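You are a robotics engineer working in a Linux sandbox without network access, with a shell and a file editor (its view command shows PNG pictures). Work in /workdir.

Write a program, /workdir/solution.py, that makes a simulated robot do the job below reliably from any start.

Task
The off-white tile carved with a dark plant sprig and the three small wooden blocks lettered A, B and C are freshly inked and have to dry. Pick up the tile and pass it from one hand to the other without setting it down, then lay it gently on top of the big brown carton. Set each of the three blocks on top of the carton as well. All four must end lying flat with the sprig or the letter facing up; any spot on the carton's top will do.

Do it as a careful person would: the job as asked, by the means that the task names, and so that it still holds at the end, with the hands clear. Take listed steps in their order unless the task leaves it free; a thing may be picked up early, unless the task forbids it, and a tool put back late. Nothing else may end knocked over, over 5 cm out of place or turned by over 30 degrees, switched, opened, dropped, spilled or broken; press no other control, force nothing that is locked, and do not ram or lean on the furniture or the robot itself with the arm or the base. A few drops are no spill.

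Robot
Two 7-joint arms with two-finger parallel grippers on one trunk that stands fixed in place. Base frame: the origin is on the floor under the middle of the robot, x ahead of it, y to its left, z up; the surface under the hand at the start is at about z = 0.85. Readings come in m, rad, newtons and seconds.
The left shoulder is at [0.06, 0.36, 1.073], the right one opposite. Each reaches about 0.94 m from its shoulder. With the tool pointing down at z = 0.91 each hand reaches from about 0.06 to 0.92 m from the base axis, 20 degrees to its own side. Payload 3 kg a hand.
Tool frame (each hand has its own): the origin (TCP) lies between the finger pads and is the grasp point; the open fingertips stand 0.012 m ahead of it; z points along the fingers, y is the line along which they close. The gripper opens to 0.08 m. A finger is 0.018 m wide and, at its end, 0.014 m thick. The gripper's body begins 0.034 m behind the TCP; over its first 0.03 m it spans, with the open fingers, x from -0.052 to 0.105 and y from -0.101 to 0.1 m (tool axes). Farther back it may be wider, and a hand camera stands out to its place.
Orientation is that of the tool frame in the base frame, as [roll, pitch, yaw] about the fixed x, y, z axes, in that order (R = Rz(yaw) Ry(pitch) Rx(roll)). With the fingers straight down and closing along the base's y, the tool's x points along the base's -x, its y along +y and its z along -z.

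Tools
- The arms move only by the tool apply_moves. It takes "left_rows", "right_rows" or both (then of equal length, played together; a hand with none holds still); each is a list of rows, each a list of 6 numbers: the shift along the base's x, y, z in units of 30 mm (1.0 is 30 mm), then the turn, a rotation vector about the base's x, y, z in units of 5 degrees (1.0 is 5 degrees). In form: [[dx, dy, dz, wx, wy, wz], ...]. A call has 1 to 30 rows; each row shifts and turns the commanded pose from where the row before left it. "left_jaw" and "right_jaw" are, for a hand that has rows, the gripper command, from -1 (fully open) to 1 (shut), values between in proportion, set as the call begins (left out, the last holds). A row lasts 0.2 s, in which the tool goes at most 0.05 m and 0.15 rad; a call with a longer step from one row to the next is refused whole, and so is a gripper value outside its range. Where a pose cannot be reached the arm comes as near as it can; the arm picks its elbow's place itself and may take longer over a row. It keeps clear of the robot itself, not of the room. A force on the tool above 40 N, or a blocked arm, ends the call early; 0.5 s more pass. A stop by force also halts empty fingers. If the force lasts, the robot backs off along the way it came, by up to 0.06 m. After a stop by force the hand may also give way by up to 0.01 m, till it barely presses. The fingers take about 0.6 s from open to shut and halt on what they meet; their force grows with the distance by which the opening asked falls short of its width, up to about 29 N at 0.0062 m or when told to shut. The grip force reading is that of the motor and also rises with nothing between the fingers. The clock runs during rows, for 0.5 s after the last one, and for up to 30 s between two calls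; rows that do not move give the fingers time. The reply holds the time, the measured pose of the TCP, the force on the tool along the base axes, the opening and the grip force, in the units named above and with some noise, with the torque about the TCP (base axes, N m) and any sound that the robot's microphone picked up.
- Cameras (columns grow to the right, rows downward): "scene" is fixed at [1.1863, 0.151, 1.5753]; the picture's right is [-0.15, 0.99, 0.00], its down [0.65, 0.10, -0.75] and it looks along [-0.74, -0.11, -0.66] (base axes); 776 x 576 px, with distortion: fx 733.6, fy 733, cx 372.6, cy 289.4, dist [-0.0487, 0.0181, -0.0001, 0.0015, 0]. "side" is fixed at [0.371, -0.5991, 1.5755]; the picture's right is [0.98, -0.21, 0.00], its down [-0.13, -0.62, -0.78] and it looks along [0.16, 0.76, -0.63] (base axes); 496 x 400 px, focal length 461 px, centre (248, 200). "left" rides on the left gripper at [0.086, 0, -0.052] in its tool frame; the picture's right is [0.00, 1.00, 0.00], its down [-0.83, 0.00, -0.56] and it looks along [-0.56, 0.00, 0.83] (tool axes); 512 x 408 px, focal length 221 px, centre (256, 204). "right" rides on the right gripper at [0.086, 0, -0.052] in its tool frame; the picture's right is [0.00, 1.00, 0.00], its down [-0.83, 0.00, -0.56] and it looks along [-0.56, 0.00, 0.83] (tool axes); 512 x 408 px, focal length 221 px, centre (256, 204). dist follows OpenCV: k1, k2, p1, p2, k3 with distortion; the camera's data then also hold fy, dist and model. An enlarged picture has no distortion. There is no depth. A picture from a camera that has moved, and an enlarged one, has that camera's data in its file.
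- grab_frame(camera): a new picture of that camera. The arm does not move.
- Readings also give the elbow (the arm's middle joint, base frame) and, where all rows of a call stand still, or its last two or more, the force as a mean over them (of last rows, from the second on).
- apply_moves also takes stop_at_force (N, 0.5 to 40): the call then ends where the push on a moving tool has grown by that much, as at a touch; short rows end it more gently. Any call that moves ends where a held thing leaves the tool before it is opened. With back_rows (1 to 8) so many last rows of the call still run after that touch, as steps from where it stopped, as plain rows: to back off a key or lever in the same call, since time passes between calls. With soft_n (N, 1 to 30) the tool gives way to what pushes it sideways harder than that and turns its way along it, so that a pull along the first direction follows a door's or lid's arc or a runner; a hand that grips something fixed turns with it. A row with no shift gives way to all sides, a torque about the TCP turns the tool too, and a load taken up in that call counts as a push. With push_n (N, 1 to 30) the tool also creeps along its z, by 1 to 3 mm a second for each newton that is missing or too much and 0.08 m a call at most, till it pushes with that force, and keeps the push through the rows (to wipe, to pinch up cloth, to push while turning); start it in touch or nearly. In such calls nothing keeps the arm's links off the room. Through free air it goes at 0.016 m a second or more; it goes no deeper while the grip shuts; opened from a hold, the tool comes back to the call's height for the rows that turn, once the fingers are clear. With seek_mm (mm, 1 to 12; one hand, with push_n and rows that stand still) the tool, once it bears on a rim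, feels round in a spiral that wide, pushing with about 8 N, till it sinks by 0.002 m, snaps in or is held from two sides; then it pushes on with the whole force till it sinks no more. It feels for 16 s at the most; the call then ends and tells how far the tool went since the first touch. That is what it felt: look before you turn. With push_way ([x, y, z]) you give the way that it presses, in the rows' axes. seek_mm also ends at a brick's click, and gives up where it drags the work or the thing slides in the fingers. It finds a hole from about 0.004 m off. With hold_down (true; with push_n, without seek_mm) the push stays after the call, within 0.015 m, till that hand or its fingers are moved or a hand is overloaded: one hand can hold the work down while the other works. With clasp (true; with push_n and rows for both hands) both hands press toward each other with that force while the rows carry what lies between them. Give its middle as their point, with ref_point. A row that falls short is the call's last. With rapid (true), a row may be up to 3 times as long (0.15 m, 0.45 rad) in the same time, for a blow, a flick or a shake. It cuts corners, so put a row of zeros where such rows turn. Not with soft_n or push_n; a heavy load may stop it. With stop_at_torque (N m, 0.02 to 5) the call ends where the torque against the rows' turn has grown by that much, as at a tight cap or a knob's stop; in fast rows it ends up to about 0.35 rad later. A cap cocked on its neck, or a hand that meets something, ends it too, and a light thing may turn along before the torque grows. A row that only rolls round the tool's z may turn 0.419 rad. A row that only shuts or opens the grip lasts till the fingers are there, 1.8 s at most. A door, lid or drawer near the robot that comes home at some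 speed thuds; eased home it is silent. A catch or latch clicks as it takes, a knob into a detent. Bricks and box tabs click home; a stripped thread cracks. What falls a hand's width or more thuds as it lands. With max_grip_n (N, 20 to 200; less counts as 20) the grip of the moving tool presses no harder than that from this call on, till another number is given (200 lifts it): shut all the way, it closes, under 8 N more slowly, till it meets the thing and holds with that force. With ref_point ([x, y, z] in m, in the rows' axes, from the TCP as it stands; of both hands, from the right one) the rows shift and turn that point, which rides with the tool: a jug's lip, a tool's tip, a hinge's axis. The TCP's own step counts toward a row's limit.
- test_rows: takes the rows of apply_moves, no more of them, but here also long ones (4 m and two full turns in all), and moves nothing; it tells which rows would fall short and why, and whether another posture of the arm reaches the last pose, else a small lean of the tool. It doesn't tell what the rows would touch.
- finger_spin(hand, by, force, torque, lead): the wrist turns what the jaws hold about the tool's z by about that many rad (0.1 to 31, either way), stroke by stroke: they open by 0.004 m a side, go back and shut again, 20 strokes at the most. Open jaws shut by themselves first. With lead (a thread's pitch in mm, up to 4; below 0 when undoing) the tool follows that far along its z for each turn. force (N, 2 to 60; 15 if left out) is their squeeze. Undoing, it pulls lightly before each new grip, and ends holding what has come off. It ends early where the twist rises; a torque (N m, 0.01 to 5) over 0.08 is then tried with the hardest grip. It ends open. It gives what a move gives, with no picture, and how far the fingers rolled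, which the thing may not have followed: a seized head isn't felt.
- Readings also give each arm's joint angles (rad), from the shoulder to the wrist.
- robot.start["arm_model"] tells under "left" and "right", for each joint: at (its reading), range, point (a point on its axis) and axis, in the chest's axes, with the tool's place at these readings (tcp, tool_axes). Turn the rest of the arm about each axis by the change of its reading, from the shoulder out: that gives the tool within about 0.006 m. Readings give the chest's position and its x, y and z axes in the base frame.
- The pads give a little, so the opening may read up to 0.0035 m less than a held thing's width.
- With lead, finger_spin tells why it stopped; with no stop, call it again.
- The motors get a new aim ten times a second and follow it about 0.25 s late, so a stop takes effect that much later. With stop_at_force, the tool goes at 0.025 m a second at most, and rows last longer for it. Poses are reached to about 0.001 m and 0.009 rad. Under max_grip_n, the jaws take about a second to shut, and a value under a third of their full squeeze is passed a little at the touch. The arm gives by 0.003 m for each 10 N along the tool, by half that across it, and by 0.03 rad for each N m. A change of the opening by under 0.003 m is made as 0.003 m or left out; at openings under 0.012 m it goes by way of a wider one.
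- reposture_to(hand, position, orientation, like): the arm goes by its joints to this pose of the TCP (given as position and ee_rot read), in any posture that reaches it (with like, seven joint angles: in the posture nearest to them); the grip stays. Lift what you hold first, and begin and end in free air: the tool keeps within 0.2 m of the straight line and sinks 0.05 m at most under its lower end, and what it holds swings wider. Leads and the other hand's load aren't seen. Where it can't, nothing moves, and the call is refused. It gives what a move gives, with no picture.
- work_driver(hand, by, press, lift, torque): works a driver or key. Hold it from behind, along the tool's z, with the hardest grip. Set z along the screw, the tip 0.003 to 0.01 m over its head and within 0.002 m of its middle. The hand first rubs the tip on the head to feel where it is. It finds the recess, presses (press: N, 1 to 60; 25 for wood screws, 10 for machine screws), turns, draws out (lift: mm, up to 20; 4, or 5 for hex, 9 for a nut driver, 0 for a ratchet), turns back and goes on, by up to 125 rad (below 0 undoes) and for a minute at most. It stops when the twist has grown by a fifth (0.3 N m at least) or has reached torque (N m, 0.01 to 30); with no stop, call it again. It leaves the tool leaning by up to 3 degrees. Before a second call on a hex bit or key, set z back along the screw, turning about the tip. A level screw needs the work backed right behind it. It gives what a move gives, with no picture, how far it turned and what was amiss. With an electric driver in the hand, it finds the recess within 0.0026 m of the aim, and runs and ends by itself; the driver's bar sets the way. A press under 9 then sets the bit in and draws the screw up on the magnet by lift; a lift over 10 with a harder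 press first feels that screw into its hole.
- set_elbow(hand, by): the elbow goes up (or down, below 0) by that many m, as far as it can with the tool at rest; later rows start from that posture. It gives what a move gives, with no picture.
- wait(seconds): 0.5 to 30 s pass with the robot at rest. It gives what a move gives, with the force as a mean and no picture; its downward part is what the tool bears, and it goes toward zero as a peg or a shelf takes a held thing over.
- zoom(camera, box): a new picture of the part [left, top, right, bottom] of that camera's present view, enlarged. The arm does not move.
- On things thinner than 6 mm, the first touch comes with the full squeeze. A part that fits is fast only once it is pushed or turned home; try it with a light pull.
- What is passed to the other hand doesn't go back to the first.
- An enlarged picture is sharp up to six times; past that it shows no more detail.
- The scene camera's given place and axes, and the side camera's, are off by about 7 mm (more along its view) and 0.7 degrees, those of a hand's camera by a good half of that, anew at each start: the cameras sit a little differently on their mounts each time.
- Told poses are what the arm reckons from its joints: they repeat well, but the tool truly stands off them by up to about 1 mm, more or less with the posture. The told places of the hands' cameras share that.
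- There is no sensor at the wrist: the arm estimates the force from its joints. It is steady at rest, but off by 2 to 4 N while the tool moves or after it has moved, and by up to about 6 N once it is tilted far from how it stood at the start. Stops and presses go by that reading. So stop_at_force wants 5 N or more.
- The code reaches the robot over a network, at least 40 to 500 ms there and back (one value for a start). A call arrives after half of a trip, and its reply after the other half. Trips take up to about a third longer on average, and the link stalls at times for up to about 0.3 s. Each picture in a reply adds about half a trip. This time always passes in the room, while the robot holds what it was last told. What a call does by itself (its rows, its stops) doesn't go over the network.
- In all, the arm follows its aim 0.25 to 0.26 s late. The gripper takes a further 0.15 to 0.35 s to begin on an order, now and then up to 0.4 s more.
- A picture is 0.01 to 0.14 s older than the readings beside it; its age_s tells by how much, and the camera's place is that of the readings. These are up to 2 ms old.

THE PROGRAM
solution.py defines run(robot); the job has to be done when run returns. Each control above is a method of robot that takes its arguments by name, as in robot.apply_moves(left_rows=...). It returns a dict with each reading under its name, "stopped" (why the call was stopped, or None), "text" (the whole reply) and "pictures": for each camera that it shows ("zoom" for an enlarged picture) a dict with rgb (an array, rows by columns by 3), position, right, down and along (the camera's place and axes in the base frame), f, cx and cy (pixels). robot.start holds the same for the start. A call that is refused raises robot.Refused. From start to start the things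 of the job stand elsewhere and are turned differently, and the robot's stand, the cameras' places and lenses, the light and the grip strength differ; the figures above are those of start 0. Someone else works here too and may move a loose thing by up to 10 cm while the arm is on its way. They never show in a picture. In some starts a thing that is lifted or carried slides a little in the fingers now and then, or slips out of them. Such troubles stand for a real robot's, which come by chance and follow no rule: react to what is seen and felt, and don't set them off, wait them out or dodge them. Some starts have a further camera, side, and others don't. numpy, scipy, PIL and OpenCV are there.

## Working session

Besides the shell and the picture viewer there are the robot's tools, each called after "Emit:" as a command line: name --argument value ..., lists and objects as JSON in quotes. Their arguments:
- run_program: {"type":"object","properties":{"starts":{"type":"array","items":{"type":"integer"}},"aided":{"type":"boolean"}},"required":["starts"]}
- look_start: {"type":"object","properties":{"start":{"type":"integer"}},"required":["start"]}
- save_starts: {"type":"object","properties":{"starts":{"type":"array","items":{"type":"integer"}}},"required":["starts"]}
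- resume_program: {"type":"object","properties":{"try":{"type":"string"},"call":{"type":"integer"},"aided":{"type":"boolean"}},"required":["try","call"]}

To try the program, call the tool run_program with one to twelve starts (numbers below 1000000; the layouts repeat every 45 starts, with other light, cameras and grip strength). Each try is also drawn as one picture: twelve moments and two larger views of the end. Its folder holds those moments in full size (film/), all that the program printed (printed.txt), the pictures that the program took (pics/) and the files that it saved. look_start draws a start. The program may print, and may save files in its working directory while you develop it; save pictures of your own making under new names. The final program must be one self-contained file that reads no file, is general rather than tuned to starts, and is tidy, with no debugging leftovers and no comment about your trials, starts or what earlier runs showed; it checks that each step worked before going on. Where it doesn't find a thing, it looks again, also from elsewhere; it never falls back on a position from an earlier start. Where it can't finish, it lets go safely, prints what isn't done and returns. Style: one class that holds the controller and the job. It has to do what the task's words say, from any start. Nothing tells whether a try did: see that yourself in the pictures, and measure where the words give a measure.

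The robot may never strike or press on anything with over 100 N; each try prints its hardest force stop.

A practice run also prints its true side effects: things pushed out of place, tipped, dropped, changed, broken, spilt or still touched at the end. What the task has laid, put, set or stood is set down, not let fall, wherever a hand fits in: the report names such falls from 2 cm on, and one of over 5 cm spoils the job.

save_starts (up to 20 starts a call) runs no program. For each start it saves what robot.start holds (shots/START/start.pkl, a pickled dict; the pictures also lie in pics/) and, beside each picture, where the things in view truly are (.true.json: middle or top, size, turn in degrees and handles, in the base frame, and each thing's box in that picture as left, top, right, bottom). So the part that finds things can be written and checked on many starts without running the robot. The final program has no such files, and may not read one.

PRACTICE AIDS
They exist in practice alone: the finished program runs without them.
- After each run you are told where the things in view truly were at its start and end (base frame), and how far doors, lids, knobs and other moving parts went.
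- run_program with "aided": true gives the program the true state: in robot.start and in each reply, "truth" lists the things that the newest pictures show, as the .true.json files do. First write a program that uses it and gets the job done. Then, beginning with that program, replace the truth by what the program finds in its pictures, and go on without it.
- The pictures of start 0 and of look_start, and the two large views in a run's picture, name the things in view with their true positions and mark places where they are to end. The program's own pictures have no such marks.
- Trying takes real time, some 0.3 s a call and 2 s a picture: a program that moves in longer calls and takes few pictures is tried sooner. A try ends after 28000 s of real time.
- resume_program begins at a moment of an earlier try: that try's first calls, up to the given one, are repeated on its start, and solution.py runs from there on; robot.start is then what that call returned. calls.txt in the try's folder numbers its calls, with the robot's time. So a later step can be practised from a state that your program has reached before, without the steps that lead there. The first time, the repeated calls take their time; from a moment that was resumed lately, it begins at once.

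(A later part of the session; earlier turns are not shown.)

```bash
cd /workdir/dev; sed -n 560,1100p job.py
```

```text
    return view._replace(rgb=rgb + 0 * view.rgb)


def find_boxes(views, size, middle, reach, step, feature, count=1, bears=()):
    """The boxes whose tops, around middle and at its height, fit the views' edges best, and how well.

    The points that such a box bears have to lie over it.
    """
    views = [unprinted(view) for view in views]
    radius = np.hypot(*size[:2]) / 2
    grid = lattice(middle, reach + radius, step)
    fine = lattice(middle, len(grid) * 3 // 2 * step / 3, step / 3)
    slopes = []
    for view in views:
        image = feature(cv2.resize(sample(view, fine), grid.shape[:2], interpolation=cv2.INTER_AREA))
        image = cv2.GaussianBlur(image, (0, 0), 0.7).reshape(*grid.shape[:2], -1)
        slopes.append(np.nan_to_num(np.gradient(image, axis=(1, 0))))
    along_x, along_y = np.swapaxes(slopes, 0, 1)
    xx, xy, yy = (np.mean(pair, -1) for pair in (along_x ** 2, along_x * along_y, along_y ** 2))
    # Each cell's edge as a complex number: its size saturates at 1, its angle is twice the normal's.
    edges = ((xx - yy + 2j * xy) / (xx + yy + 0.03 ** 2)).mean(0)
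    cells = lattice(0, radius + step, step)
    yaws, scores = np.arange(-90, 90, np.degrees(step / radius / 1.2)), []
    for yaw in yaws:
        axes = frame(yaw=yaw)[:3, :2]
        u, v = np.moveaxis(np.abs(cells @ axes) - size[:2] / 2, -1, 0)
        kernel = (1 - np.abs(u) / step).clip(0) * (v < 0) - (1 - np.abs(v) / step).clip(0) * (u < 0)
        aligned = np.real(edges * np.exp(-2j * np.radians(yaw))).astype(np.float32)
        score = cv2.filter2D(aligned, -1, kernel / np.abs(kernel).sum(), borderType=cv2.BORDER_CONSTANT)
        score *= np.all(np.abs(grid - middle) <= reach, -1)
        for point in bears:
            score *= np.all(np.abs((point - grid) @ axes) < size[:2] / 2, -1)
        scores.append(score)
    astride = apply(rim(size, step, step), [[0.002, 0, 0], [-0.002, 0, 0]])

    def misfit(trial):
        shades = np.array([feature(sample(view, apply(trial.pose, astride))) for view in views])
        return -np.nan_to_num(np.sqrt(norm(shades[:, :, 0] - shades[:, :, 1], axis=-1))).mean()

    found = peaks(np.array(scores), grid, yaws, size, count)
    return [(polish(misfit, box, step / 2)[0], fit) for box, fit in found]


def find_cartons(views, middle, reach, count):
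    """The likeliest places of the carton, and how well its top and its whole outline fit the views there."""
    plain = [unprinted(view) for view in views]
    return [(box, fit + outline_fits(plain, box.pose[None], box.size, None, 0.003)[0])
            for box, fit in find_boxes(views, SIZES["carton"], middle, reach, 0.006, colour, count)]


def fit_edge(view, edge):
    """The frame on the table's edge, moved to where a close view shows that edge."""
    shift, yaw = choices(np.arange(-0.04, 0.04, 0.001), np.arange(-2, 2.1, 0.25))
    trials = edge @ frame(shift, yaw=yaw)
    inner, outer = (sample(view, apply(trials, place(frame(x, np.linspace(-0.2, 0.2, 60)))))
                    for x in (0.0015, -0.0015))
    return trials[np.nan_to_num((inner - outer) @ [1, 0, -1]).sum(1).argmax()]


def find_sheets(views, table, tile):
    """The pale sheets of paper that lie on the table."""
    grid = lattice(place(top(table)), 0.45, 0.005)
    warm = np.array([warmth(sample(view, grid))[..., 0] for view in views])
    bare = (gap(grid, table, 2) < -0.01) & (gap(grid, tile, 2) > 0.012)
    pale = ((warm < 0.5 * np.nanmedian(warm[:, bare])).sum(0) >= 2) & bare
    pale = cv2.morphologyEx(pale.astype(np.uint8), cv2.MORPH_OPEN, np.ones((7, 7)))
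    sheets = []
    for outline in cv2.findContours(pale, cv2.RETR_EXTERNAL, cv2.CHAIN_APPROX_SIMPLE)[0]:
        columns, rows = outline[:, 0].T
        middle, size, yaw = cv2.minAreaRect(grid[rows, columns, :2].astype(np.float32))
        sheets.append(Box(frame(*middle, TABLE_TOP, yaw), np.array([*size, 0]) + 0.005))
    return sheets


# ---------------------------------------------------------------- controller and job

class Job:
    """Works step by step from what it knows; a step that goes wrong raises RuntimeError."""

    def __init__(self, robot):
        self.robot = robot
        self.readings = robot.start
        self.faults = (RuntimeError, ValueError, LookupError, robot.Refused)
        self.models, self.aims, self.mounts, self.resting = {}, {}, {}, {}
        for hand in OTHER:
            model = {key: np.array(value, float) for key, value in robot.start["arm_model"][hand].items()}
            model["axis"] /= norm(model["axis"], axis=1, keepdims=True)
            for key in ("point", "tcp"):
                model[key] += robot.start["chest position"]
            self.models[hand], self.aims[hand] = model, self.tool(hand)
            (self.resting[hand],), _ = postures_at(model, self.joints(hand)[None], home(hand)[None])
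            self.mounts[hand] = np.zeros(3)
            view = self.view(hand, robot.start["pictures"][hand])
            self.mounts[hand] = find_mount(view, self.tool(hand), self.opening(hand))
        self.trunk = [Box(frame(-0.025, 0, 0.37), np.array([0.37, 0.98, 0.74])),
                      Box(frame(-0.17, 0, 1.2), np.array([0.08, 0.08, 1.0])),
                      *(Box(frame(0.06, y, 0.93), np.array([0.15, 0.15, 0.4])) for y in (-0.36, 0.36))]
        # Space that the arms shun: at first all that is low ahead, later the easel's place beside the table.
        self.keep_out = Box(frame(0.8, 0, CARTON_TOP / 2), np.array([1.1, 1.4, CARTON_TOP]))
        self.chance = np.random.default_rng(0)
        self.things = {}     # name: where it is
        self.sheets = []     # paper on the table, which nothing is to be slid over or set on
        self.loads = {}      # hand: the held item's name and its pose in the tool frame
        self.missed = {}     # item: where it was expected when a last look didn't show it
        self.placed = set()  # what a hand has set down on the carton
        self.balked = set()  # hands that fell short on a straight line, and had better change posture

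    # ------------------------------------------------------------ moving

    def tool(self, hand):
        pose = frame(*self.readings[f"{hand}_position"])
        pose[:3, :3] = Rotation.from_euler("xyz", self.readings[f"{hand}_ee_rot"]).as_matrix()
        return pose

    def joints(self, hand):
        return np.array(self.readings[f"{hand}_joint angles"], float)

    def opening(self, hand):
        return self.readings[f"{hand}_grip_width"]

    def distance(self, hand, points):
        """How far points are from a hand's shoulder."""
        return norm(points - self.models[hand]["point"][1], axis=-1)

    def balls(self, hand):
        return arm_balls(self.models[hand], self.joints(hand)[None], self.opening(hand))

    def command(self, hand, rows, opening=None, **options):
        """Play rows, and tell why they ended early, if they did."""
        if opening is not None:
            options[f"{hand}_jaw"] = float(np.clip(1 - 2 * opening / WIDE_OPEN, -1, 1))
        for first in range(0, len(rows), 30):
            self.readings = self.robot.apply_moves(**{f"{hand}_rows": rows[first:first + 30]}, **options)
            if self.readings["stopped"]:
                break
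        return self.take_stock(hand)

    def take_stock(self, hand):
        """After a move, keep track of the hand and of what it holds, and tell what stopped it."""
        stopped = self.readings["stopped"]
        if stopped or span(self.aims[hand], self.tool(hand), 0.12) > 0.002:
            self.aims[hand] = self.tool(hand)
        if hand in self.loads:
            name, hold = self.loads[hand]
            self.things[name] = Box(self.aims[hand] @ hold, SIZES[name])
            if "left the tool" in (stopped or ""):
                self.readings = self.robot.wait(seconds=1.5)
            if self.opening(hand) < 0.005:
                del self.loads[hand], self.things[name]
                raise RuntimeError(f"{name} slipped out of the {hand} hand")
        return stopped

    def follow(self, hand, poses, pace, **options):
        """Go through poses in straight lines, at most pace metres a row, pausing at each."""
        rows = []
        for goal in poses:
            start, self.aims[hand] = self.aims[hand], goal
            count = int(np.ceil(span(start, goal) / pace - 0.01))
            if count:
                step = np.r_[(place(goal) - place(start)) / 0.03, np.degrees(turn_between(start, goal)) / 5]
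                rows += [(step / count).tolist()] * count + [[0] * 6]
        return self.command(hand, rows or [[0] * 6], **options)

    def move(self, hand, poses, pace=None, **options):
        """Go through poses and make sure that the hand arrives."""
        pace = pace or (0.025 if hand in self.loads else 0.04)
        stopped = self.follow(hand, poses, pace, **options)
        if not stopped and 0.002 < span(self.aims[hand], poses[-1]) < 0.03:
            stopped = self.follow(hand, poses[-1:], pace, **options)
        if stopped:
            raise RuntimeError(f"the {hand} hand was stopped: {stopped}")
        if span(self.tool(hand), poses[-1]) > 0.01:
            self.balked.add(hand)
            raise RuntimeError(f"the {hand} hand fell short")

    def swing(self, hand, posture):
        """Take an arm by its joints to a posture, round whatever is in the way."""
        self.balked.discard(hand)
        for angles in self.plan_swing(hand, posture):
            (self.aims[hand],), wanted, _ = chain(self.models[hand], angles[None])
            turn = Rotation.from_matrix(self.aims[hand][:3, :3]).as_euler("xyz")
            self.readings = self.robot.reposture_to(hand=hand, position=place(self.aims[hand]).tolist(),
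                                                    orientation=turn.tolist(), like=angles.tolist())
            stopped = self.take_stock(hand)
            _, reached, _ = chain(self.models[hand], self.joints(hand)[None])
            if stopped or norm(reached - wanted, axis=2).max() > 0.06:
                raise RuntimeError(f"the {hand} arm didn't take its posture: {stopped or 'out of reach'}")

    def begin(self, hand, plan, opening=None):
        """Go to the first step of a plan."""
        if plan.posture is not None:
            self.swing(hand, plan.posture)
        self.move(hand, plan.route, opening=opening)

    def feel(self, hand, *poses):
        """Go through poses between things, ready to stop at any firm touch."""
        self.move(hand, poses, 0.005, stop_at_force=10)

    def touch_down(self, hand, goal, early):
        """Lower the hand until it bears on something at the goal, or at most early metres above it."""
        self.move(hand, [frame(z=early + 0.004) @ goal], 0.01)
        for _ in range(2):
            stopped = self.follow(hand, [frame(z=-0.008) @ goal], 0.002, stop_at_force=6)
            if stopped and place(self.tool(hand))[2] < place(goal)[2] + early:
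                return
        raise RuntimeError(f"the {hand} hand didn't touch down where expected")

    def grip(self, hand, name, narrowest, widest):
        self.command(hand, [[0] * 6], opening=0)
        if not narrowest - 0.005 < self.opening(hand) < widest + 0.005:
            self.command(hand, [[0] * 6], opening=max(widest, self.opening(hand)) + 0.02)
            raise RuntimeError(f"the {hand} hand didn't get hold of {name}")
        self.loads[hand] = name, inv(self.aims[hand]) @ self.things[name].pose
        self.placed.discard(name)

    def release(self, hand, opening):
        del self.loads[hand]
        self.command(hand, [[0] * 6], opening=opening)

    def back_off(self, hand):
        """Leave whatever the hand may be touching."""
        way = (0, 0, 0.05) if hand in self.loads else -0.05 * self.tool(hand)[:3, 2]
        self.follow(hand, [frame(*way) @ self.aims[hand]], 0.015)

    def sidestep(self, hand, price):
        """Shift a hand on its level, as far as that pays, to a place with a lower price."""
        goals = frame(*choices(*[np.linspace(-0.12, 0.12, 9)] * 2)) @ self.aims[hand]
        cost, _ = self.rate(hand, np.tile(self.joints(hand), (len(goals), 1)), goals[:, None],
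                            np.full(len(goals), self.opening(hand)), 1)
        cost += price(place(goals)) + 8 * span(self.aims[hand], goals)
        if np.isfinite(cost.min()) and span(self.aims[hand], goals[cost.argmin()]) > 0.01:
            self.move(hand, [goals[cost.argmin()]])

    def rest(self, *hands):
        for hand in sorted(hands, key=lambda hand: -place(self.aims[hand])[2]):
            if span(self.aims[hand], home(hand)) > 0.005:
                plan = self.plan(hand, home(hand)[None, None], WIDE_OPEN)
                if plan.posture is not None or np.abs(plan.joints - self.resting[hand]).max() > 0.5:
                    plan = plan._replace(posture=self.resting[hand], route=plan.steps)
                self.begin(hand, plan, WIDE_OPEN)

    def travel(self, hand, goals, extra=0.0):
        """Take an empty hand, opened, to the best of some poses in free air."""
        self.begin(hand, self.plan(hand, goals[:, None], WIDE_OPEN, extra), WIDE_OPEN)

    # ------------------------------------------------------------ planning

    def surroundings(self, hand, load=None, rival=None):
        """The names of what an arm could hit, the points of its cargo, and a function that tells, for
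        joint angles and an opening, how far each ball of the arm is from each of those things."""
        other = OTHER[hand]
        load, hold = load or self.loads.get(hand, (None, None))
        cargo = apply(hold, hull(SIZES[load])) if load else np.zeros((0, 3))
        names, boxes = zip(*[pair for pair in self.things.items() if pair[0] != load],
                           *(("fixed", box) for box in (*self.trunk, self.keep_out)))
        angles, margin = (self.joints(other), 0.023) if rival is None else (rival, 0.028)
        (rivals,), rival_radii = arm_balls(self.models[other], angles[None], self.opening(other))

        def clearances(joints, opening):
            centres, radii = arm_balls(self.models[hand], joints, opening, cargo)
            to_rival = (cdist(centres.reshape(-1, 3), rivals) - rival_radii - margin).min(1)
            gaps = [*(gap(centres, box) for box in boxes), to_rival.reshape(len(joints), -1)]
            return (np.stack(gaps, -1) - radii[:, None])[:, 2:]  # the shoulder goes nowhere

        return names, cargo, clearances

    def rate(self, hand, postures, paths, opening, legs, touch="", room=0.001, joints=None, **terms):
        """The cost of following each path from a posture, infinite if it can't be done, and the last angles.

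        The first legs lead through free air. In the rest the hand keeps only room from things, and
        doesn't mind the things named in touch. To plan ahead, give the arm's joints, its load or the
        other arm's joints (rival) as they will be.
        """
        model, postures = self.models[hand], postures.copy()
< truncated lines 275-283 >
...   alive = np.flatnonzero(np.isfinite(cost))
            if not len(alive):
                break
            if leg == legs:
                limit = room
                minded[len(minded) - len(cargo):] = False
                minded[:, np.flatnonzero(np.isin(names, touch))] = False
            start, goal, angles = paths[alive, leg], paths[alive, leg + 1], postures[alive]
            least, slack, fine = np.inf, np.inf, norm(turn_between(start, goal), axis=1) < 3
            for tools in between(start, goal, int(span(start, goal).max() / 0.04) + 1):
                before = angles
                angles, error = solve(model, angles, tools)
                fine &= (error < 0.002) & (np.abs(angles - before).max(1) < 0.8)
                slack = np.minimum(slack, slack_of(model, angles))
                least = np.minimum(least, np.where(minded, clearances(angles, opening[alive]), np.inf))
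            fine &= (slack > least_slack) & (least > limit).all((1, 2))
            price = (0.15 * norm(angles - postures[alive], axis=1) + 0.8 * np.exp(-slack.clip(0) / 0.15)
                     + 0.2 * np.exp(-least.clip(0) / 0.008).sum((1, 2)))
            cost[alive] += np.where(fine, price, np.inf)
            postures[alive] = angles
        return cost, postures

    def shaken(self, hand, joints):
        """Joint angles scattered about the given ones."""
        low, high = self.models[hand]["range"].T
        return np.clip(joints + self.chance.normal(0, SCATTER, joints.shape), low + 0.3, high - 0.3)

    def options(self, hand, steps, opening, extra=0.0, **terms):
        """A plan for each sequence of steps, by the best route to its first pose.

        If straight lines lead to none of them, the arm is to swing into another posture first.
        """
        model, joints = self.models[hand], terms.get("joints", self.joints(hand))
        extra, opening = np.broadcast_to(extra, len(steps)), np.broadcast_to(opening, len(steps))
        plans = [Plan(np.inf, i, None, None, steps[i], None) for i in range(len(steps))]
        hopeful = np.isfinite(extra) & (stretch(model, steps).max(1) < 1.01)

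        def try_out(tries, route, postures=None):
            if len(tries):
                starts = np.tile(joints, (len(tries), 1)) if postures is None else postures
                paths = np.concatenate([route, steps[:, 1:]], 1)[tries]
                costs, ends = self.rate(hand, starts, paths, opening[tries], route.shape[1], **terms)
                costs += extra[tries] + 0.15 * norm(starts - joints, axis=1)
                costs += 4 * (hand in self.balked) if postures is None else 2
                for i, cost, start, end in zip(tries, costs, starts, ends):
                    if cost < plans[i].cost:
                        posture = None if postures is None else start
                        plans[i] = Plan(cost, i, posture, route[i], steps[i], end)

        there = steps[:, 0]
        up, over = aloft(model, chain(model, joints[None])[0]), aloft(model, there)
        for route in (sequence(there), sequence(up, there), sequence(up, over, there)):
            try_out(np.flatnonzero(hopeful & ([plan.cost for plan in plans] > extra + 1.5)), route)
        if hopeful.any() and (hand in self.balked or np.isinf(cheapest(plans).cost)):
            tries = np.repeat(np.flatnonzero(hopeful), 4 + 300 // hopeful.sum())
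            seeds = self.shaken(hand, np.tile(self.resting[hand], (len(tries), 1)))
            postures, error = postures_at(model, seeds, there[tries])
            good = (error < 0.001) & (slack_of(model, postures) > 0.15)
            try_out(tries[good], sequence(there), postures[good])
        return plans

    def plan(self, hand, steps, opening, extra=0.0, **terms):
        best = cheapest(self.options(hand, steps, opening, extra, **terms))
        if np.isinf(best.cost):
            raise RuntimeError(f"no safe way for the {hand} hand")
        return best

    def plan_swing(self, hand, posture):
        """Joint angles in short stages along the shortest clear way to a posture."""
        start, (_, _, clearances) = self.joints(hand), self.surroundings(hand)
        limit = np.minimum(0.03, clearances(np.array([start, posture]), WIDE_OPEN).min(0) - 0.001)
        middle = (start + posture) / 2
        vias = np.vstack([middle, self.shaken(hand, np.linspace(middle, self.resting[hand], 600))])
        ways = np.hstack([np.linspace(start, vias, 30, axis=1), np.linspace(vias, posture, 30, axis=1)])
        tracks = place(chain(self.models[hand], ways.reshape(-1, 7))[0]).reshape(len(ways), -1, 3)
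        lengths = norm(np.diff(tracks, axis=1), axis=2).sum(1)
        for i in np.argsort(lengths + 0.2 * norm(np.diff(ways, axis=1), axis=2).sum(1)):
            if lengths[i] < lengths.min() + 0.8 and (clearances(ways[i], WIDE_OPEN) > limit).all():
                return np.vstack([np.linspace(a, b, 2 + int(np.max(np.abs(b - a) / STAGE)))[1:]
                                  for a, b in ((start, vias[i]), (vias[i], posture))])
        raise RuntimeError(f"no safe way for the {hand} arm to change its posture")

    def clutter(self, support, but):
        """Everything that stands or lies on the table or on the carton, but for the named things."""
        held = [name for name, _ in self.loads.values()]
        under = self.things[support]
        boxes = [upright(box) for name, box in self.things.items() if name not in (*but, *held, support)
                 and place(box.pose)[2] > place(top(under))[2]]
        return boxes + self.sheets * (support == "table") + [self.keep_out]

    def tops(self, name):
        """The flat things that an item might lie on, by name."""
        return {under: upright(self.things[under]) for under in ("table", "carton", "book", "tile")
                if under in self.things and under != name}

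    def ground(self, point, name):
        """The name of the highest flat thing that an item at a point would lie on."""
        heights = {under: place(top(box))[2] for under, box in self.tops(name).items()
                   if gap(point, box, 2) < 0.003}
        return max(heights, key=heights.get, default=None)

    def support(self, name):
        """What an item lies on, if it is known and not in a hand."""
        if name in self.things and all(name != held for held, _ in self.loads.values()):
            return self.ground(place(self.things[name].pose), name)
        return None

    def margin(self, name):
        """How far the whole of an item lies inside the edges of the carton's top."""
        return -gap(apply(self.things[name].pose, hull(SIZES[name])), self.things["carton"], 2).max()

    # ------------------------------------------------------------ looking

    def view(self, hand, picture):
        pose = frame(*(picture["position"] + self.tool(hand)[:3, :3] @ self.mounts[hand]))
        pose[:3, :3] = np.transpose([picture[axis] for axis in ("right", "down", "along")])
        centre = np.array([picture["cx"], picture["cy"]])
        return View(picture["rgb"].astype(np.float32), pose, picture["f"], centre)

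    def snap(self, hand):
        """A view from a hand's camera, with that hand and an arm that holds something blanked out."""
        view = self.view(hand, self.robot.grab_frame(camera=hand)["pictures"][hand])
        profile = ((-0.002, 0.013), (0.016, 0.013), (-0.002, -0.01), (0.005, -0.045), (0.03, -0.045))
        finger = np.array([(x, self.opening(hand) / 2 + y, z) for x in (-0.011, 0.011) for y, z in profile])
        palm = [(x, y, -0.033) for x in (-0.05, 0.02) for y in (-0.1, 0.1)]
        for part in (finger, finger * [1, -1, 1], palm):
            corners = np.rint(pixels(view, apply(self.tool(hand), part))).astype(np.int32)
            cv2.fillConvexPoly(view.rgb, cv2.convexHull(corners), BLANK)
        if OTHER[hand] in self.loads:
            (centres,), radii = self.balls(OTHER[hand])
            depths = apply(inv(view.pose), centres)[:, 2]
            for at, radius, depth in zip(np.rint(pixels(view, centres)).astype(int), radii + 0.006, depths):
                if depth > 2 * radius:
                    cv2.circle(view.rgb, at.tolist(), round(view.focal * radius / depth), BLANK, -1)
        return view

    def viewpoints(self, hand, point, distance, shun):
        """Tool poses for a view of a point and their costs: best from above and unlike shunned views."""
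        yaw, tilt, slant = choices(np.arange(-150, 181, 30), (0, 20, -20), (0, 15, 30, 45))
        lens = place(frame(*point, yaw, -slant) @ frame(z=distance))
        cost = 0.012 * slant + 0.02 * np.maximum(20 - tilt - slant, 0) + 0.003 * np.abs(yaw)
        for view in shun:
            cost += 3 * np.exp(-norm(lens - place(view.pose), axis=1) / 0.08)
        (centres,), radii = self.balls(OTHER[hand])
        for share in np.linspace(0.2, 0.8, 5):
            past_arm = (cdist(point + share * (lens - point), centres) - radii).min(1)
            cost += 50 * np.maximum(0.025 - past_arm, 0)
        carton = self.things["carton"]
        cost += 3 * hidden(point, lens, carton._replace(size=carton.size + [0.04, 0.04, -0.002]))
        useless = hidden(point + [0, 0, 0.002], lens, carton) | (np.abs(tilt + slant - 25) > 26)
        return with_lens_at(*lens.T, yaw, tilt), np.where(useless, np.inf, cost)

    def look_at(self, hand, point, distance):
        self.travel(hand, *self.viewpoints(hand, point, distance, ()))
        return self.snap(hand)

    def look_round(self, point, distance, count=3):
        """Views of a point from one side after another, by the nearer free hand that gets there."""
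        views = []
        for hand in sorted(set(OTHER) - set(self.loads), key=lambda hand: self.distance(hand, point)):
            other = OTHER[hand]
            rival = self.joints(other) if other in self.loads else self.resting[other]
            while len(views) < count:
                goals, cost = self.viewpoints(hand, point, distance, views)
                plan = cheapest(self.options(hand, goals[:, None], WIDE_OPEN, cost, rival=rival))
                if np.isinf(plan.cost):
                    break
                self.rest(*{other} - set(self.loads))
                self.travel(hand, plan.steps)
                views.append(self.snap(hand))
                yield views[-1]

    def trace(self, views, old):
        """An item as its outline shows it close to its last known place, or None."""
        shape = upright(old)
        spots = lattice(foot(shape), 0.012, 0.003).reshape(-1, 3)
        yaws = heading(shape.pose) + np.array([-8, 0, 8])
        found, fit = find_outline(views, shape.size, spots, self.things["carton"], yaws)
        return Box(found.pose @ inv(shape.pose) @ old.pose, old.size) if fit > OUTLINE_FIT else None

    def recognise(self, view, name):
        """An item as a view shows it near its last known place, or None; its outline backs a faint print."""
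        old = self.things[name]
        if not faces_up(old):
            return self.trace([view], old)
        box, likeness = fit_print(view, name, old, expected=True)
        if likeness < LIKENESS[name] and not (likeness > 0.75 and self.trace([view], box)):
            box, likeness = find_print(view, name, place(top(old)), 0.12)
            if likeness < LIKENESS[name]:
                return None
        return Box(frame(*place(box.pose), heading(box.pose)), box.size)

    def notice(self, view, names):
        """Bring the named items up to date from a view, and tell which of them it shows."""
        seen = []
        for name in names:
            box = self.recognise(view, name)
            if box is None:
                continue
            seen.append(name)
            close = norm(place(view.pose) - place(box.pose)) < 0.36
            if close or span(self.things[name].pose, box.pose, 0.06) > 0.008:
                self.things[name] = box
            for hand, (load, _) in self.loads.items():
                if load == name:
                    self.loads[hand] = name, inv(self.aims[hand]) @ self.things[name].pose
        return seen

    def locate(self, name):
        """Take a close look at an item, from one place after another until it shows."""
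        views = self.look_round(place(self.things[name].pose), 0.25)
        if not any(self.notice(view, [name]) for view in views):
            raise RuntimeError(f"{name} isn't where it should be")

    def check_carton(self, views, anywhere=False):
        """Find the carton in some views; where it was, unless it shows much better elsewhere."""
        old = self.things.get("carton")
        middle, reach = (CARTON_SIDE, 0.3) if anywhere else (place(top(old)), 0.12)
        finds = find_cartons(views, middle, reach, 5)
        if old:
            finds = [(box, fit - 0.2 * (norm(place(box.pose - old.pose)) > 0.02))
                     for box, fit in finds + find_cartons(views, place(top(old)), 0.01, 1)]
        box, fit = best_of(finds)
        if fit < CARTON_FIT:
            raise RuntimeError("the carton isn't to be seen")
        self.things["carton"] = box

    def look_at_carton(self, hand):
        view = self.look_at(hand, place(top(self.things["carton"])), 0.36)
        self.check_carton([view])
        return view

    def search(self, views, names):
        """Look for the prints of the named items on every top, in the steepest views first."""
        carton = self.things["carton"]
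        for name in names:
            best = LIKENESS[name] + 0.03  # other lettering passes for a print more easily from afar
            for under, box in self.tops(name).items():
                middle = place(top(box)) + [0, 0, SIZES[name][2]]
                for view in sorted(views, key=lambda view: -steepness(view, top(box))):
                    if best < LIKENESS[name] + 0.07:
                        found, likeness = find_print(view, name, middle, norm(box.size[:2]) / 2)
                        if (likeness > best and self.ground(place(found.pose), name) == under
                                and not hidden(place(top(found)), place(view.pose), carton)):
                            best, self.things[name] = likeness, found

    def search_plain(self, views, examined):
        """Look for the bare wood of missing items that lie on another face, and examine such places."""
        carton = self.things["carton"]
        for name in 2 * self.missing():
            for under, box in self.tops(name).items():
                spots = place(top(box) @ frame(*spots_on(box, 0.004, 0.003)))
                solid = [other for other in self.clutter(under, ()) if other.size[2] > 0.01]
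                free = np.min([gap(spots, other, 2) for other in solid], 0) > 0.008
                free &= cdist(spots, examined).min(1) > 0.03
                if under == "table":
                    free &= ruddy(views, spots, carton)
                if name not in self.things and free.any():
                    shape, fit = find_plain(views, name, spots[free], carton)
```

```bash
cd /workdir/dev; sed -n 1100,1645p job.py
```

```text
                    shape, fit = find_plain(views, name, spots[free], carton)
                    if fit > OUTLINE_FIT:
                        examined.append(foot(shape))
                        self.examine(name, foot(shape))

    def examine(self, name, spot):
        """Find out from close by whether a missing item lies at a spot, which it is, and on which face."""
        alike, views = [other for other in ITEMS if SIZES[other][0] == SIZES[name][0]
                        and not (other in self.things and faces_up(self.things[other]))], []
        for view in self.look_round(spot + [0, 0, 0.015], 0.2):
            views.append(view)
            middle = spot + [0, 0, SIZES[name][2]]
            other, box, likeness = best_of((other, *find_print(view, other, middle, 0.04, expected=True))
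                                           for other in alike)
            if likeness > LIKENESS[name]:
                return self.enter(other, box, name)
        if not views:
            return
        spots = lattice(spot, 0.024, 0.003).reshape(-1, 3)
        shape, fit = find_plain(views, name, spots, self.things["carton"])
        taken = any(gap(place(shape.pose), box) < 0 for box in self.things.values())
        if fit > OUTLINE_FIT and not taken:
            other, box, _ = best_of((other, box, letter_evidence(views, other, box) + 0.01 * (other == name))
                                    for other in alike for box in ways_to_lie(shape, other))
            self.enter(other, box, name)
            print(f"{other} doesn't lie with its print up")

    def doubt(self, name):
        """Forget an item, and examine the place where it seemed to lie."""
        self.examine(name, foot(self.things.pop(name)))

    def enter(self, name, box, spare):
        """Note an item; a block that bore its name only by guess gets the spare name instead."""
        if name in self.things:
            self.things[spare] = self.things[name]
        self.things[name] = box

    def missing(self):
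        return [name for name in ITEMS if name not in self.things]

    def gauge(self, table):
        """Take over a table, with its near edge measured from close by."""
        self.things["table"] = table
        self.keep_out = Box(table.pose @ frame(0, table.size[1] / 2 + 0.35, 0.5), np.array([0.66, 0.2, 2]))
        edge = top(table) @ frame(-table.size[0] / 2, 0.1)
        view = self.look_at("left", place(edge @ frame(0.05)), 0.25)
        self.things["table"] = Box(fit_edge(view, edge) @ inv(edge) @ table.pose, table.size)

    def find_furniture(self):
        """Find the carton, the book and the table, and give the views that were taken for it."""
        views = {hand: [] for hand in OTHER}
        self.rest(*OTHER)
        for hand, lookouts in LOOKOUTS.items():
            for lookout in lookouts:
                self.travel(hand, with_lens_at(*lookout)[None])
                views[hand].append(self.snap(hand))
            self.rest(hand)
        every = views["left"] + views["right"]
        self.check_carton(views["right"], anywhere=True)
        middle = AHEAD + [0, 0, SIZES["book"][2]]
        (book, fit), = find_boxes(every, SIZES["book"], middle, 0.35, 0.008, redness)
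        if fit > 0.3:
            self.things["book"] = book
        if "table" not in self.things:
            bears = [place(box.pose) for box in self.things.values()]
            (table, _), = find_boxes(every, SIZES["table"], AHEAD, 0.15, 0.01, warmth, bears=bears)
            self.gauge(table)
        return every

    def survey(self):
        """Find everything afresh, from closer by if the overview doesn't show it."""
        every = self.find_furniture()
        table, carton, tile = (self.things.get(name) for name in ("table", "carton", "tile"))
        self.things = {name: box for name, box in self.things.items() if name not in ITEMS}
        self.search(every, ["tile"])
        if tile and "tile" not in self.things and self.trace(every, tile):
            self.things["tile"] = tile  # a fallen block may cover its print
        self.search(every, BLOCKS)
        for name in BLOCKS:
            if name not in self.placed and self.support(name) == "carton":
                self.doubt(name)  # it may be the carton's own lettering
        examined = [np.zeros(3)]
        self.search_plain(every, examined)
        for point in (*place(top(table) @ frame(*spots_on(table, 0.3, 0.15))), place(top(carton))):
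            if self.missing() and gap(point + [0, 0, 0.04], carton) > 0.03:
                more = list(self.look_round(point, 0.33, 2))
                self.search(more, self.missing())
                if more:
                    self.search_plain(more, examined)
        if not self.sheets and "tile" in self.things:
            self.sheets = find_sheets(every, table, self.things["tile"])

    def missed_again(self, name):
        """Note that a last look didn't bear out an item's place; tell whether that was so there before."""
        before, self.missed[name] = self.missed.get(name), self.things[name].pose
        return before is not None and span(before, self.missed[name], 0.06) < 0.012

    def approach(self, hand, name, plan, opening, watcher):
        """Go up to an item, look at it once more, and fit the plan's steps to it; None if it has moved."""
        planned = self.things[name].pose
        self.begin(hand, plan, opening)
        near = [other for other in ITEMS if other != name and self.support(other) == "table"]
        if name not in self.notice(self.snap(watcher), [name, *near]):
            if not self.missed_again(name):
                raise RuntimeError(f"{name} doesn't show where it was")
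        if span(planned, self.things[name].pose, 0.06) > 0.01:
            print(f"{name} has moved")
            return None
        return self.things[name].pose @ inv(planned) @ plan.steps

    # ------------------------------------------------------------ the tile

    def pinch_options(self, tiles, room, skews):
        """For each pose of the tile on the table, the right hand's best plan to pinch it."""
        way, skew = choices(np.arange(0, 360, 5), skews)
        grips = pinches(tiles, way, skew)
        ready, drawn_in = grips @ frame(z=-0.045), grips @ frame(z=0.03)
        steps = sequence(frame(z=0.15) @ ready, ready, grips, frame(z=0.03) @ grips,
                         frame(z=0.05) @ drawn_in, frame(z=0.15) @ drawn_in)
        tips = gap(apply(grips, TIPS), self.things["table"], 2).min(-1)
        behind = apply(inv(grips) @ tiles[:, None], place(rim(SIZES["tile"], 0.1)))[..., 2].min(-1)
        extra = 0.012 * np.abs(way % 180 - 90) + 0.02 * np.abs(skew) + 100 * np.maximum(0.012 - tips, 0)
        extra[(tips < room) | (behind < -0.027)] = np.inf
        plans = self.options("right", steps.reshape(-1, *steps.shape[2:]), PINCH_OPENING, extra.ravel(),
                             touch="tile", room=0.002, rival=self.resting["left"])
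        return [cheapest(plans[i:i + len(way)]) for i in range(0, len(plans), len(way))]

    def push_tracks(self, tile):
        """Ways over the table (start, via, end) that leave the tile ready to be pinched, and costs.

        The last and dearest ones only bring it to where it has more room.
        """
        table, others = self.things["table"], self.clutter("table", ITEMS)
        inside, along = choices((0.015, 0.02, 0.026), np.arange(-0.1, 0.21, 0.02))
        spots = place(top(table) @ frame(inside - table.size[0] / 2, along, tile.size[2] / 2))
        ends = frame(*spots.T, heading(tile.pose))
        free = footprint_gaps(ends, tile.size, others).min(1) > 0.008
        ends, inside = ends[free], inside[free]
        for skews in ([0], [-20, 20]):
            worth = [plan.cost for plan in self.pinch_options(ends, 0.008, skews)] + 60 * (0.026 - inside)
            if np.isfinite(worth).any():
                break
        else:
            raise RuntimeError("no place at the table's edge to pinch the tile")
        vias = place(top(table) @ frame(*spots_on(table, 0.03, 0.04), tile.size[2] / 2))
        vias = vias[np.abs(norm(vias - place(tile.pose), axis=1) - 0.12) < 0.1]
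        end, via = choices(np.flatnonzero(np.isfinite(worth)), np.arange(len(vias) + 1))
        vias = frame(*np.vstack([place(tile.pose), vias]).T, heading(tile.pose))
        tracks = sequence(tile.pose, vias[via], ends[end])
        lengths = norm(np.diff(place(tracks), axis=1), axis=2).sum(1)
        crowding = np.maximum(0.06 - footprint_gaps(vias, tile.size, others), 0).sum(1)
        freer = crowding < crowding[0] - 0.012
        return (np.vstack([tracks, sequence(tile.pose, vias[freer], vias[freer])]),
                np.r_[worth[end] + 4 * lengths + 2 * (via > 0), 40 + 200 * crowding[freer]])

    def push_gaps(self, tracks, boxes):
        """For each track and box, by how much the tile and the pushing fingers stay clear of the box."""
        size, tall = SIZES["tile"], np.array([box.size[2] > 0.01 for box in boxes])
        wanted = np.minimum(0.008, footprint_gaps(tracks[0, 0], size, boxes) - 0.002)
        gaps = []
        for start, goal in zip(tracks.swapaxes(0, 1), tracks.swapaxes(0, 1)[1:]):
            tools, opening = pushers(start, goal)
            fingers = tools[:, None] @ frame(-0.006, (opening[:, None] / 2 + 0.007) * [1, -1])
            counts = tall & (span(start, goal) > 0.001)[:, None]
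            for poses in (start, *between(start, goal, 10)):
                gaps.append(footprint_gaps(poses, size, boxes) - wanted)
                to_fingers = [gap(place(poses[:, None] @ fingers), box, 2).min(1) for box in boxes]
                gaps.append(np.where(counts, np.transpose(to_fingers) - 0.02, 1))
        return np.min(gaps, 0)

    def push_options(self, starts, goals, cost):
        """For each start and goal of the tile, the best way for a hand to push it with two fingers."""
        way, style = choices(np.arange(len(goals)), np.arange(len(PUSH_STYLES)))
        facing, lean, extra = PUSH_STYLES[style].T
        starts, ends, up = starts[way], goals[way], frame(z=HOVER)
        tools, opening = pushers(starts, ends)
        posed = frame(-0.003 * (lean > 0), 0, 0.0014 * (lean != 0), pitch=-lean) @ frame(yaw=facing) @ DOWN
        behind, touching = (tools @ frame(-back) @ posed for back in (0.011, 0))
        steps = sequence(up @ starts @ behind, starts @ behind, starts @ touching,
                         ends @ touching, ends @ behind, up @ ends @ behind)
        bias = {"left": 0, "right": 50 if "tile" in self.placed else 1}  # it stays with the hand that took it
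        pushes = [Push(plan.cost + bias[hand], hand, plan, opening[plan.choice]) for hand in OTHER
                  for plan in self.options(hand, steps, opening, cost[way] + extra, touch="tile",
                                           rival=self.resting[OTHER[hand]])]
        return [cheapest(push for push in pushes if way[push.plan.choice] == i) for i in range(len(goals))]

    def best_tracks(self, tile, blocks):
        """The best few tracks that the arms can follow, their costs, and which blocks lie in their way."""
        tracks, cost = self.push_tracks(tile)
        gaps = self.push_gaps(tracks, [*map(upright, blocks), *self.clutter("table", ITEMS)])
        blocked = gaps[:, :len(blocks)] < 0
        cost = cost + 0.5 * np.exp(-gaps.clip(0) / 0.01).sum(1) + 8 * blocked.sum(1)
        cost[gaps[:, len(blocks):].min(1) < 0] = np.inf
        order = np.argsort(cost)[:np.isfinite(cost).sum()]
        for few in np.split(order, range(30, len(order), 30)):
            for leg in (1, 0):
                real = few[span(tracks[few, leg], tracks[few, leg + 1]) > 0.001]
                if len(real):
                    pushes = self.push_options(tracks[real, leg], tracks[real, leg + 1], cost[real])
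                    few = few[~np.isin(few, real[np.isinf([push.cost for push in pushes])])]
            if len(few):
                return tracks[few], cost[few], blocked[few]
        raise RuntimeError("no way to push the tile to the table's edge")

    def push_tile(self):
        """Clear the tile's best way to the table's edge, or push it along one leg of that way."""
        tile = upright(self.things["tile"])
        blocks = {name: self.things.pop(name) for name in BLOCKS if self.support(name) in ("table", "tile")}
        try:
            tracks, cost, blocked = self.best_tracks(tile, blocks.values())
        finally:
            self.things.update(blocks)
        if blocked[0].any():
            lane = [Box(poses[0], tile.size + [0.04, 0.04, 0]) for leg in (0, 1)
                    for poses in between(tracks[:1, leg], tracks[:1, leg + 1], 6)]
            return self.pick_block([name for name, hit in zip(blocks, blocked[0]) if hit], lane)
        start, via, end = tracks.swapaxes(0, 1)
        goals = np.where((span(start, via) > 0.001)[:, None, None], via, end)
        self.push(start, goals, np.where(blocked.any(1), np.inf, cost))

    def push(self, starts, goals, cost):
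        """Push the tile by its rim to the best of some goals."""
        price, hand, plan, opening = cheapest(self.push_options(starts, goals, cost))
        if np.isinf(price):
            raise RuntimeError("no safe way to push the tile")
        self.rest(OTHER[hand])
        plan = self.plan(hand, plan.steps[None], opening, touch="tile")
        steps = self.approach(hand, "tile", plan, opening, hand)
        if steps is None:
            return
        self.move(hand, [frame(z=0.02) @ steps[1]], 0.02)
        self.feel(hand, *steps[1:3])
        self.shove(hand, plan.steps[3])
        self.move(hand, self.aims[hand] @ inv(plan.steps[3]) @ plan.steps[4:], 0.02)
        if not self.notice(self.snap(hand), ["tile"]):
            self.locate("tile")

    def shove(self, hand, goal):
        """Take the fingers at the tile's rim to a goal, as long as looks show the tile in front of them."""
        hold, way = inv(self.aims[hand]) @ self.things["tile"].pose, place(goal) - place(self.aims[hand])
        for rest in (0.04, 0) if norm(way) > 0.06 else (0,):
            looks = (self.recognise(self.snap(watcher), "tile") for watcher in (hand, OTHER[hand]))
            there = any(span(seen.pose, self.things["tile"].pose, 0.06) < 0.008 for seen in looks if seen)
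            if not there and not self.missed_again("tile"):
                return
            self.feel(hand, frame(*-rest * way / norm(way)) @ goal)
            self.things["tile"] = Box(self.aims[hand] @ hold, SIZES["tile"])

    def pick_tile(self):
        """Pinch the tile with the right hand if it overhangs enough, or else push it there."""
        plan, = self.pinch_options(upright(self.things["tile"]).pose[None], 0.005, (0, -20, 20))
        if np.isinf(plan.cost):
            return self.push_tile()
        self.rest("left")
        plan = self.plan("right", plan.steps[None], PINCH_OPENING, touch="tile", room=0.002)
        plan = plan._replace(route=[*plan.route, plan.steps[1]])
        steps = self.approach("right", "tile", plan, PINCH_OPENING, "left")
        if steps is None:
            return
        self.feel("right", steps[2])
        self.grip("right", "tile", 0.012, 0.012)
        self.move("right", steps[3:])

    def taking_steps(self, giver):
        """The left hand's ways to take the tile from the right hand's pose, and costs: best by an end."""
        ways = np.arange(0, 360, 15)
        grips = pinches(giver @ self.loads["right"][1], ways)
        apart = norm(place(grips) - place(giver), axis=-1) > 0.055
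        cost = np.where(apart, 0.03 * np.abs(ways % 180 - 90), np.inf)
        return sequence(grips @ frame(z=-0.06), grips), cost

    def plan_giving(self):
        """Plan where the right hand offers the tile, rolled over on the way if its print is down."""
        hold = self.loads["right"][1]
        x, y, z, yaw = choices((0.32, 0.38, 0.44), (-0.04, 0.03, 0.1), (1.05, 1.12), (-15, 0, 15, 30))
        givers = frame(x, y, z, yaw) @ LEVEL
        rolled = (LEVEL @ hold)[2, 2] < 0
        roll = [-180 * rolled] if faces_up(self.things["tile"]) else [0, -90, -180]
        steps = givers[:, None] @ frame(yaw=[*roll, roll[-1]], z=[0] * len(roll) + [-0.05])
        middles = place(steps[:, -2] @ hold)
        bare = np.min([gap(middles, box, 2) for box in self.clutter("table", ()) if box.size[2] > 0.01]
                      + [-gap(middles, self.things["table"], 2)], 0)
        extra = 10 * np.maximum(0.1 - bare, 0) + 0.3 * self.chance.random(len(steps))
        givings = [plan for plan in self.options("right", steps, 0.012, extra) if np.isfinite(plan.cost)]
        best, least = None, np.inf
        for giving in sorted(givings, key=lambda plan: plan.cost):
            if giving.cost + 2 < least:
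                steps, extra = self.taking_steps(giving.steps[-2])
                (rival,), _ = postures_at(self.models["right"], giving.joints[None], giving.steps[-2:-1])
                takings = self.options("left", steps, PINCH_OPENING, extra, touch="tile", rival=rival)
                if giving.cost + cheapest(takings).cost < least:
                    best, least = giving, giving.cost + cheapest(takings).cost
        if best is None:
            raise RuntimeError("no place to pass the tile")
        return best

    def hand_over(self):
        """Bring the tile over the table, where the left hand takes it from the right."""
        giving = self.plan_giving()
        self.begin("right", giving._replace(route=[*giving.route, *giving.steps[1:-1]]))
        self.locate("tile")
        steps, extra = self.taking_steps(self.aims["right"])
        plan = self.plan("left", steps, PINCH_OPENING, extra, touch="tile")
        self.begin("left", plan, PINCH_OPENING)
        self.feel("left", plan.steps[1])
        self.grip("left", "tile", 0.012, 0.012)
        self.release("right", PINCH_OPENING)
        self.back_off("right")
        self.command("left", [[0] * 6])
        self.sidestep("right", lambda spots: 30 * spots[:, 1])

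    def plan_laying(self, hand, support):
        """Plan to lay the held tile over the edge of a top, with the lower finger just outside."""
        box, hold = self.things[support], self.loads[hand][1]
        edges = box.pose @ rim(box.size, 0.025, 0.05)
        edge, skew = choices(np.arange(len(edges)), (-35, -25, -15, 0, 15, 25, 35))
        tools = frame(z=SIZES["tile"][2] / 2, yaw=skew) @ LEVEL @ inv(frame(*place(hold)))
        inset = -apply(tools, TIPS)[..., 0].max(1) - 0.009
        tools = edges[edge] @ frame(inset) @ tools
        free = footprint_gaps(tools @ hold, SIZES["tile"], self.clutter(support, ["tile"])).min(1) > 0.02
        inside = -gap(place(tools @ hold), box, 2)
        extra = (0.02 * np.abs(skew) + 100 * np.maximum(0.025 - inside, 0)
                 + 10 * self.distance(hand, place(tools)))
        extra[~free | (inside < 0.012)] = np.inf
        steps = sequence(frame(z=0.04) @ tools, tools, tools @ frame(z=-0.04))
        return self.plan(hand, steps, PINCH_OPENING, extra, room=0.003)

    def lay_down(self, hand, plan):
        self.begin(hand, plan)
        self.touch_down(hand, plan.steps[1], 0.008)
        self.release(hand, PINCH_OPENING)
        self.move(hand, plan.steps[2:], 0.01)

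    def lay_tile(self):
        """Lay the tile on the carton with the left hand, while the right hand's camera watches."""
        self.look_at_carton("right")
        self.begin("left", self.plan_laying("left", "carton"))
        view = self.snap("right")
        self.check_carton([view])
        if not self.notice(view, ["tile"]):
            self.locate("tile")
        self.lay_down("left", self.plan_laying("left", "carton"))
        self.settle("tile", "carton")
        self.placed.add("tile")
        if not self.notice(self.snap("right"), ["tile"]):
            self.locate("tile")

    def settle(self, name, support):
        """Note that an item now lies flat on a top."""
        x, y, _ = place(self.things[name].pose)
        z = place(top(self.things[support]))[2] + SIZES[name][2] / 2
        self.things[name] = Box(frame(x, y, z, heading(self.things[name].pose)), SIZES[name])

    def push_tile_in(self):
        """Push the tile until all of it lies on the carton."""
        tile, carton = upright(self.things["tile"]), self.things["carton"]
        yaw, way = choices(np.arange(0, 360, 15), np.arange(0.01, 0.13, 0.005))
        goals = tile.pose @ frame(yaw=yaw) @ frame(way, yaw=-yaw)
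        margin = -gap(apply(goals, hull(tile.size)), carton, 2).max(1)
        free = footprint_gaps(goals, tile.size, self.clutter("carton", ["tile"])).min(1) > 0.005
        cost = np.where(free & (margin > 0.004), 150 * np.maximum(0.016 - margin, 0) + 20 * way, np.inf)
        best = np.argsort(cost)[:40]
        self.push(np.tile(tile.pose, (len(best), 1, 1)), goals[best], cost[best])

    # ------------------------------------------------------------ the blocks

    def plan_setting(self, hand, name, hold, opening, lane, **terms):
        """The best plan to set a block on the carton or, given a lane to keep free, on the table."""
        support = "carton" if lane is None else "table"
        box = self.things[support]
        tools, tipping, facing = settings(hold, SIZES[name])
        costs = setting_costs(hold, SIZES[name])
        if lane is None:
            costs[(tipping > 3) | (facing < 1)] = np.inf
        spots = place(top(box) @ frame(*spots_on(box, box.size[0] / 16, 0.03)))
        leans = np.flatnonzero(costs <= costs.min() + 1.2)
        spot, yaw, lean = choices(np.arange(len(spots)), np.arange(0, 360, 30), leans)
        tools = frame(*spots[spot].T, yaw) @ tools[lean]
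        points = apply(tools @ hold, hull(SIZES[name], 0.008))
        others = self.clutter(support, [name]) + (lane or [])
        free = np.min([gap(points, other, 2).min(1) for other in others], 0)
        margin = -gap(points, box, 2).max(1)
        cost = (costs[lean] + 60 * np.maximum(0.03 - free, 0)
                + 40 * np.maximum(stretch(self.models[hand], tools) - 0.96, 0))
        if lane is None:
            cost += 30 * np.maximum(0.04 - margin, 0) + 3 * self.distance(hand, spots)[spot]
        else:
            far = np.max([self.distance(either, spots) for either in OTHER], 0)
            cost += 30 * np.maximum(INLAND - margin, 0) + 3 * far[spot]
            cost += 1.5 * self.chance.random(360)[yaw]  # so that it doesn't keep lying the same awkward way
        cost[(free < 0.008) | (margin < 0.008)] = np.inf
        best = np.argsort(cost)[np.r_[:100, 100:1000:10]]
        steps = sequence(frame(z=0.045) @ tools, tools)[best]
        plans = self.options(hand, steps, opening, cost[best], touch=name, load=(name, hold), **terms)
        return cheapest(plans)

    def grasp_options(self, hand, name, cramped):
        """For each lean of the hand, its best plan to grip a block by two sides, with the jaws' opening.

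        In a cramped place the jaws may also come skew to the block, or take it off its middle.
        """
        block, shape = self.things[name], upright(self.things[name])
        leans = LEANS[:4] if faces_up(block) and not cramped else LEANS
        skews, shifts = ((0, -15, 15, -30, 30, -42, 42), (0, 0.008)) if cramped else (0, 0)
        lean, yaw, skew, shift = choices(leans, (0, 90, 180, -90), skews, shifts)
        aside = 0.012 * np.sin(np.radians(lean)) + shift * np.sign(lean)
        square, grips = (shape.pose @ frame(yaw=turn) @ frame(aside, 0, 0.006, 0, lean) @ DOWN
                         for turn in (yaw, yaw + skew))
        opening = np.where(skew, WIDE_OPEN, np.where(yaw % 180, *shape.size[:2]) + LEEWAY)
        extra = (0.03 * np.abs(lean) + 0.05 * np.abs(skew) + 150 * shift
                 + 4 * self.distance(hand, place(grips))
                 + [setting_costs(hold, block.size).min() for hold in inv(square) @ block.pose])
        plans = self.options(hand, sequence(frame(z=HOVER) @ grips, grips, frame(z=HOVER) @ grips), opening,
                             extra, touch=name, rival=self.resting[OTHER[hand]])
        best = [cheapest([plans[i] for i in np.flatnonzero(lean == value)]) for value in np.unique(lean)]
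        return [Grasp(hand, name, plan, opening[plan.choice], inv(square[plan.choice]) @ block.pose)
                for plan in best if np.isfinite(plan.cost)]

    def pick_block(self, names, lane=None):
        """Move a block to the carton, or else over the table: to turn it, into reach, or out of a lane."""
        for cramped in (False, True):
            grasps = [grasp for name in names for hand in OTHER
                      for grasp in self.grasp_options(hand, name, cramped)]
            for keep_free in ([None, []] if lane is None else [lane]):
                for grasp in sorted(grasps, key=lambda grasp: grasp.plan.cost):
                    hand, name, plan, opening, hold = grasp
                    setting = self.plan_setting(hand, name, hold, opening, keep_free, joints=plan.joints,
                                                rival=self.resting[OTHER[hand]])
                    if setting.cost < (9 if keep_free is None else np.inf):
                        return self.move_block(grasp, keep_free)
        raise RuntimeError(f"no way to move {' or '.join(names)}")

    def move_block(self, grasp, lane):
        hand, name, plan, opening, hold = grasp
        self.rest(OTHER[hand])
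        plan = self.plan(hand, plan.steps[None], opening, touch=name)
        steps = self.approach(hand, name, plan, opening, hand)
        if steps is None:
            return
        self.move(hand, [frame(z=0.035) @ steps[1]], 0.02)
        self.feel(hand, steps[1])
        self.grip(hand, name, np.abs(hold[1, :3]) @ SIZES[name], opening - LEEWAY)
        self.loads[hand] = name, hold
        self.move(hand, steps[2:])
        self.sidestep(hand, lambda spots: 20 * np.maximum(INLAND + gap(spots, self.things["table"], 2), 0))
        self.set_block(hand, lane)

    def set_block(self, hand, lane):
        name, hold = self.loads[hand]
        opening = self.opening(hand) + LEEWAY
        plan = self.plan_setting(hand, name, hold, opening, lane)
        if np.isinf(plan.cost) and lane is None:
            return self.set_block(hand, [])
        if np.isinf(plan.cost):
            raise RuntimeError(f"no place to set {name} down")
        self.begin(hand, plan)
        self.touch_down(hand, plan.steps[1], 0.019)
        self.release(hand, opening)
        upturned = not faces_up(self.things[name])
        self.settle(name, "carton" if lane is None else "table")
        if lane is None:
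            self.placed.add(name)
        self.move(hand, plan.steps[:1], 0.02)
        if upturned or not self.notice(self.snap(hand), [name]):
            self.doubt(name)

    # ------------------------------------------------------------ the job

    def astray(self, name):
        return self.support(name) != "carton" or self.margin(name) < 0

    def undone(self):
        return [name for name in ITEMS
                if name not in self.placed or self.astray(name) or not faces_up(self.things[name])]

    def inspect(self):
        """Look over the carton with both hands clear of it."""
        self.rest("left")
        seen = self.notice(self.look_at_carton("right"), ITEMS)
        for name in ITEMS:
            if name not in seen:
                self.locate(name)

    def step(self):
        """Do what is next, and tell whether anything is left to do."""
        carrying = {name: hand for hand, (name, _) in self.loads.items()}
        blocks = [name for name in self.undone() if name in BLOCKS and name in self.things]
        if carrying.get("tile") == "right":
            self.hand_over()
        elif "tile" in carrying:
            self.lay_tile()
        elif carrying:
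            self.set_block(*carrying.values(), [])
        elif self.support("tile") == "table":
            self.pick_tile()
        elif self.support("tile") == "carton" and self.astray("tile"):
            self.push_tile_in()
        elif blocks:
            self.pick_block(blocks)
        elif self.missing():
            raise RuntimeError(f"{' and '.join(self.missing())} can't be found")
        else:
            self.inspect()
            return any(name in BLOCKS or self.astray(name) for name in self.undone())
        return True

    def let_go(self, hand):
        """Put what a hand still holds back on the table, and bring the hand to rest."""
        if hand in self.loads and self.loads[hand][0] == "tile":
            self.lay_down(hand, self.plan_laying(hand, "table"))
        elif hand in self.loads:
            self.set_block(hand, [])
        self.rest(hand)

    def work(self):
        """Go on step by step; after any trouble, get clear and look at everything again."""
        troubles, handled, stale = 0, 0, True
        for _ in range(5 * PATIENCE):
            try:
                if handled < troubles:
                    handled = troubles
                    for hand in OTHER:
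                        if place(self.tool(hand))[2] < CARTON_TOP + 0.04:
                            self.back_off(hand)
                if stale and not self.loads:
                    self.survey()
                    stale = False
                if not self.step():
                    break
            except self.faults as trouble:
                print(f"Trouble: {trouble}")
                self.aims = {hand: self.tool(hand) for hand in OTHER}
                troubles, stale = troubles + 1, True
                if troubles == PATIENCE:
                    break
        for hand in OTHER:
            try:
                self.let_go(hand)
            except self.faults as trouble:
                print(f"Trouble: {trouble}")
        undone = ", ".join(self.undone())
        print(f"Not on the carton as asked: {undone}" if undone else "All four lie on the carton.")


def run(robot):
    Job(robot).work()
```

```bash
cd /workdir; cp dev/job.py solution.py; python -m pyflakes solution.py 2>&1 | head; awk 'length>110' solution.py | wc -l; grep -n "open(\|truth\|pickle\|imwrite\|np.save\|np.load" solution.py; tail -3 solution.py
```

```text
python3.13: No module named pyflakes
0

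def run(robot):
    Job(robot).work()
```

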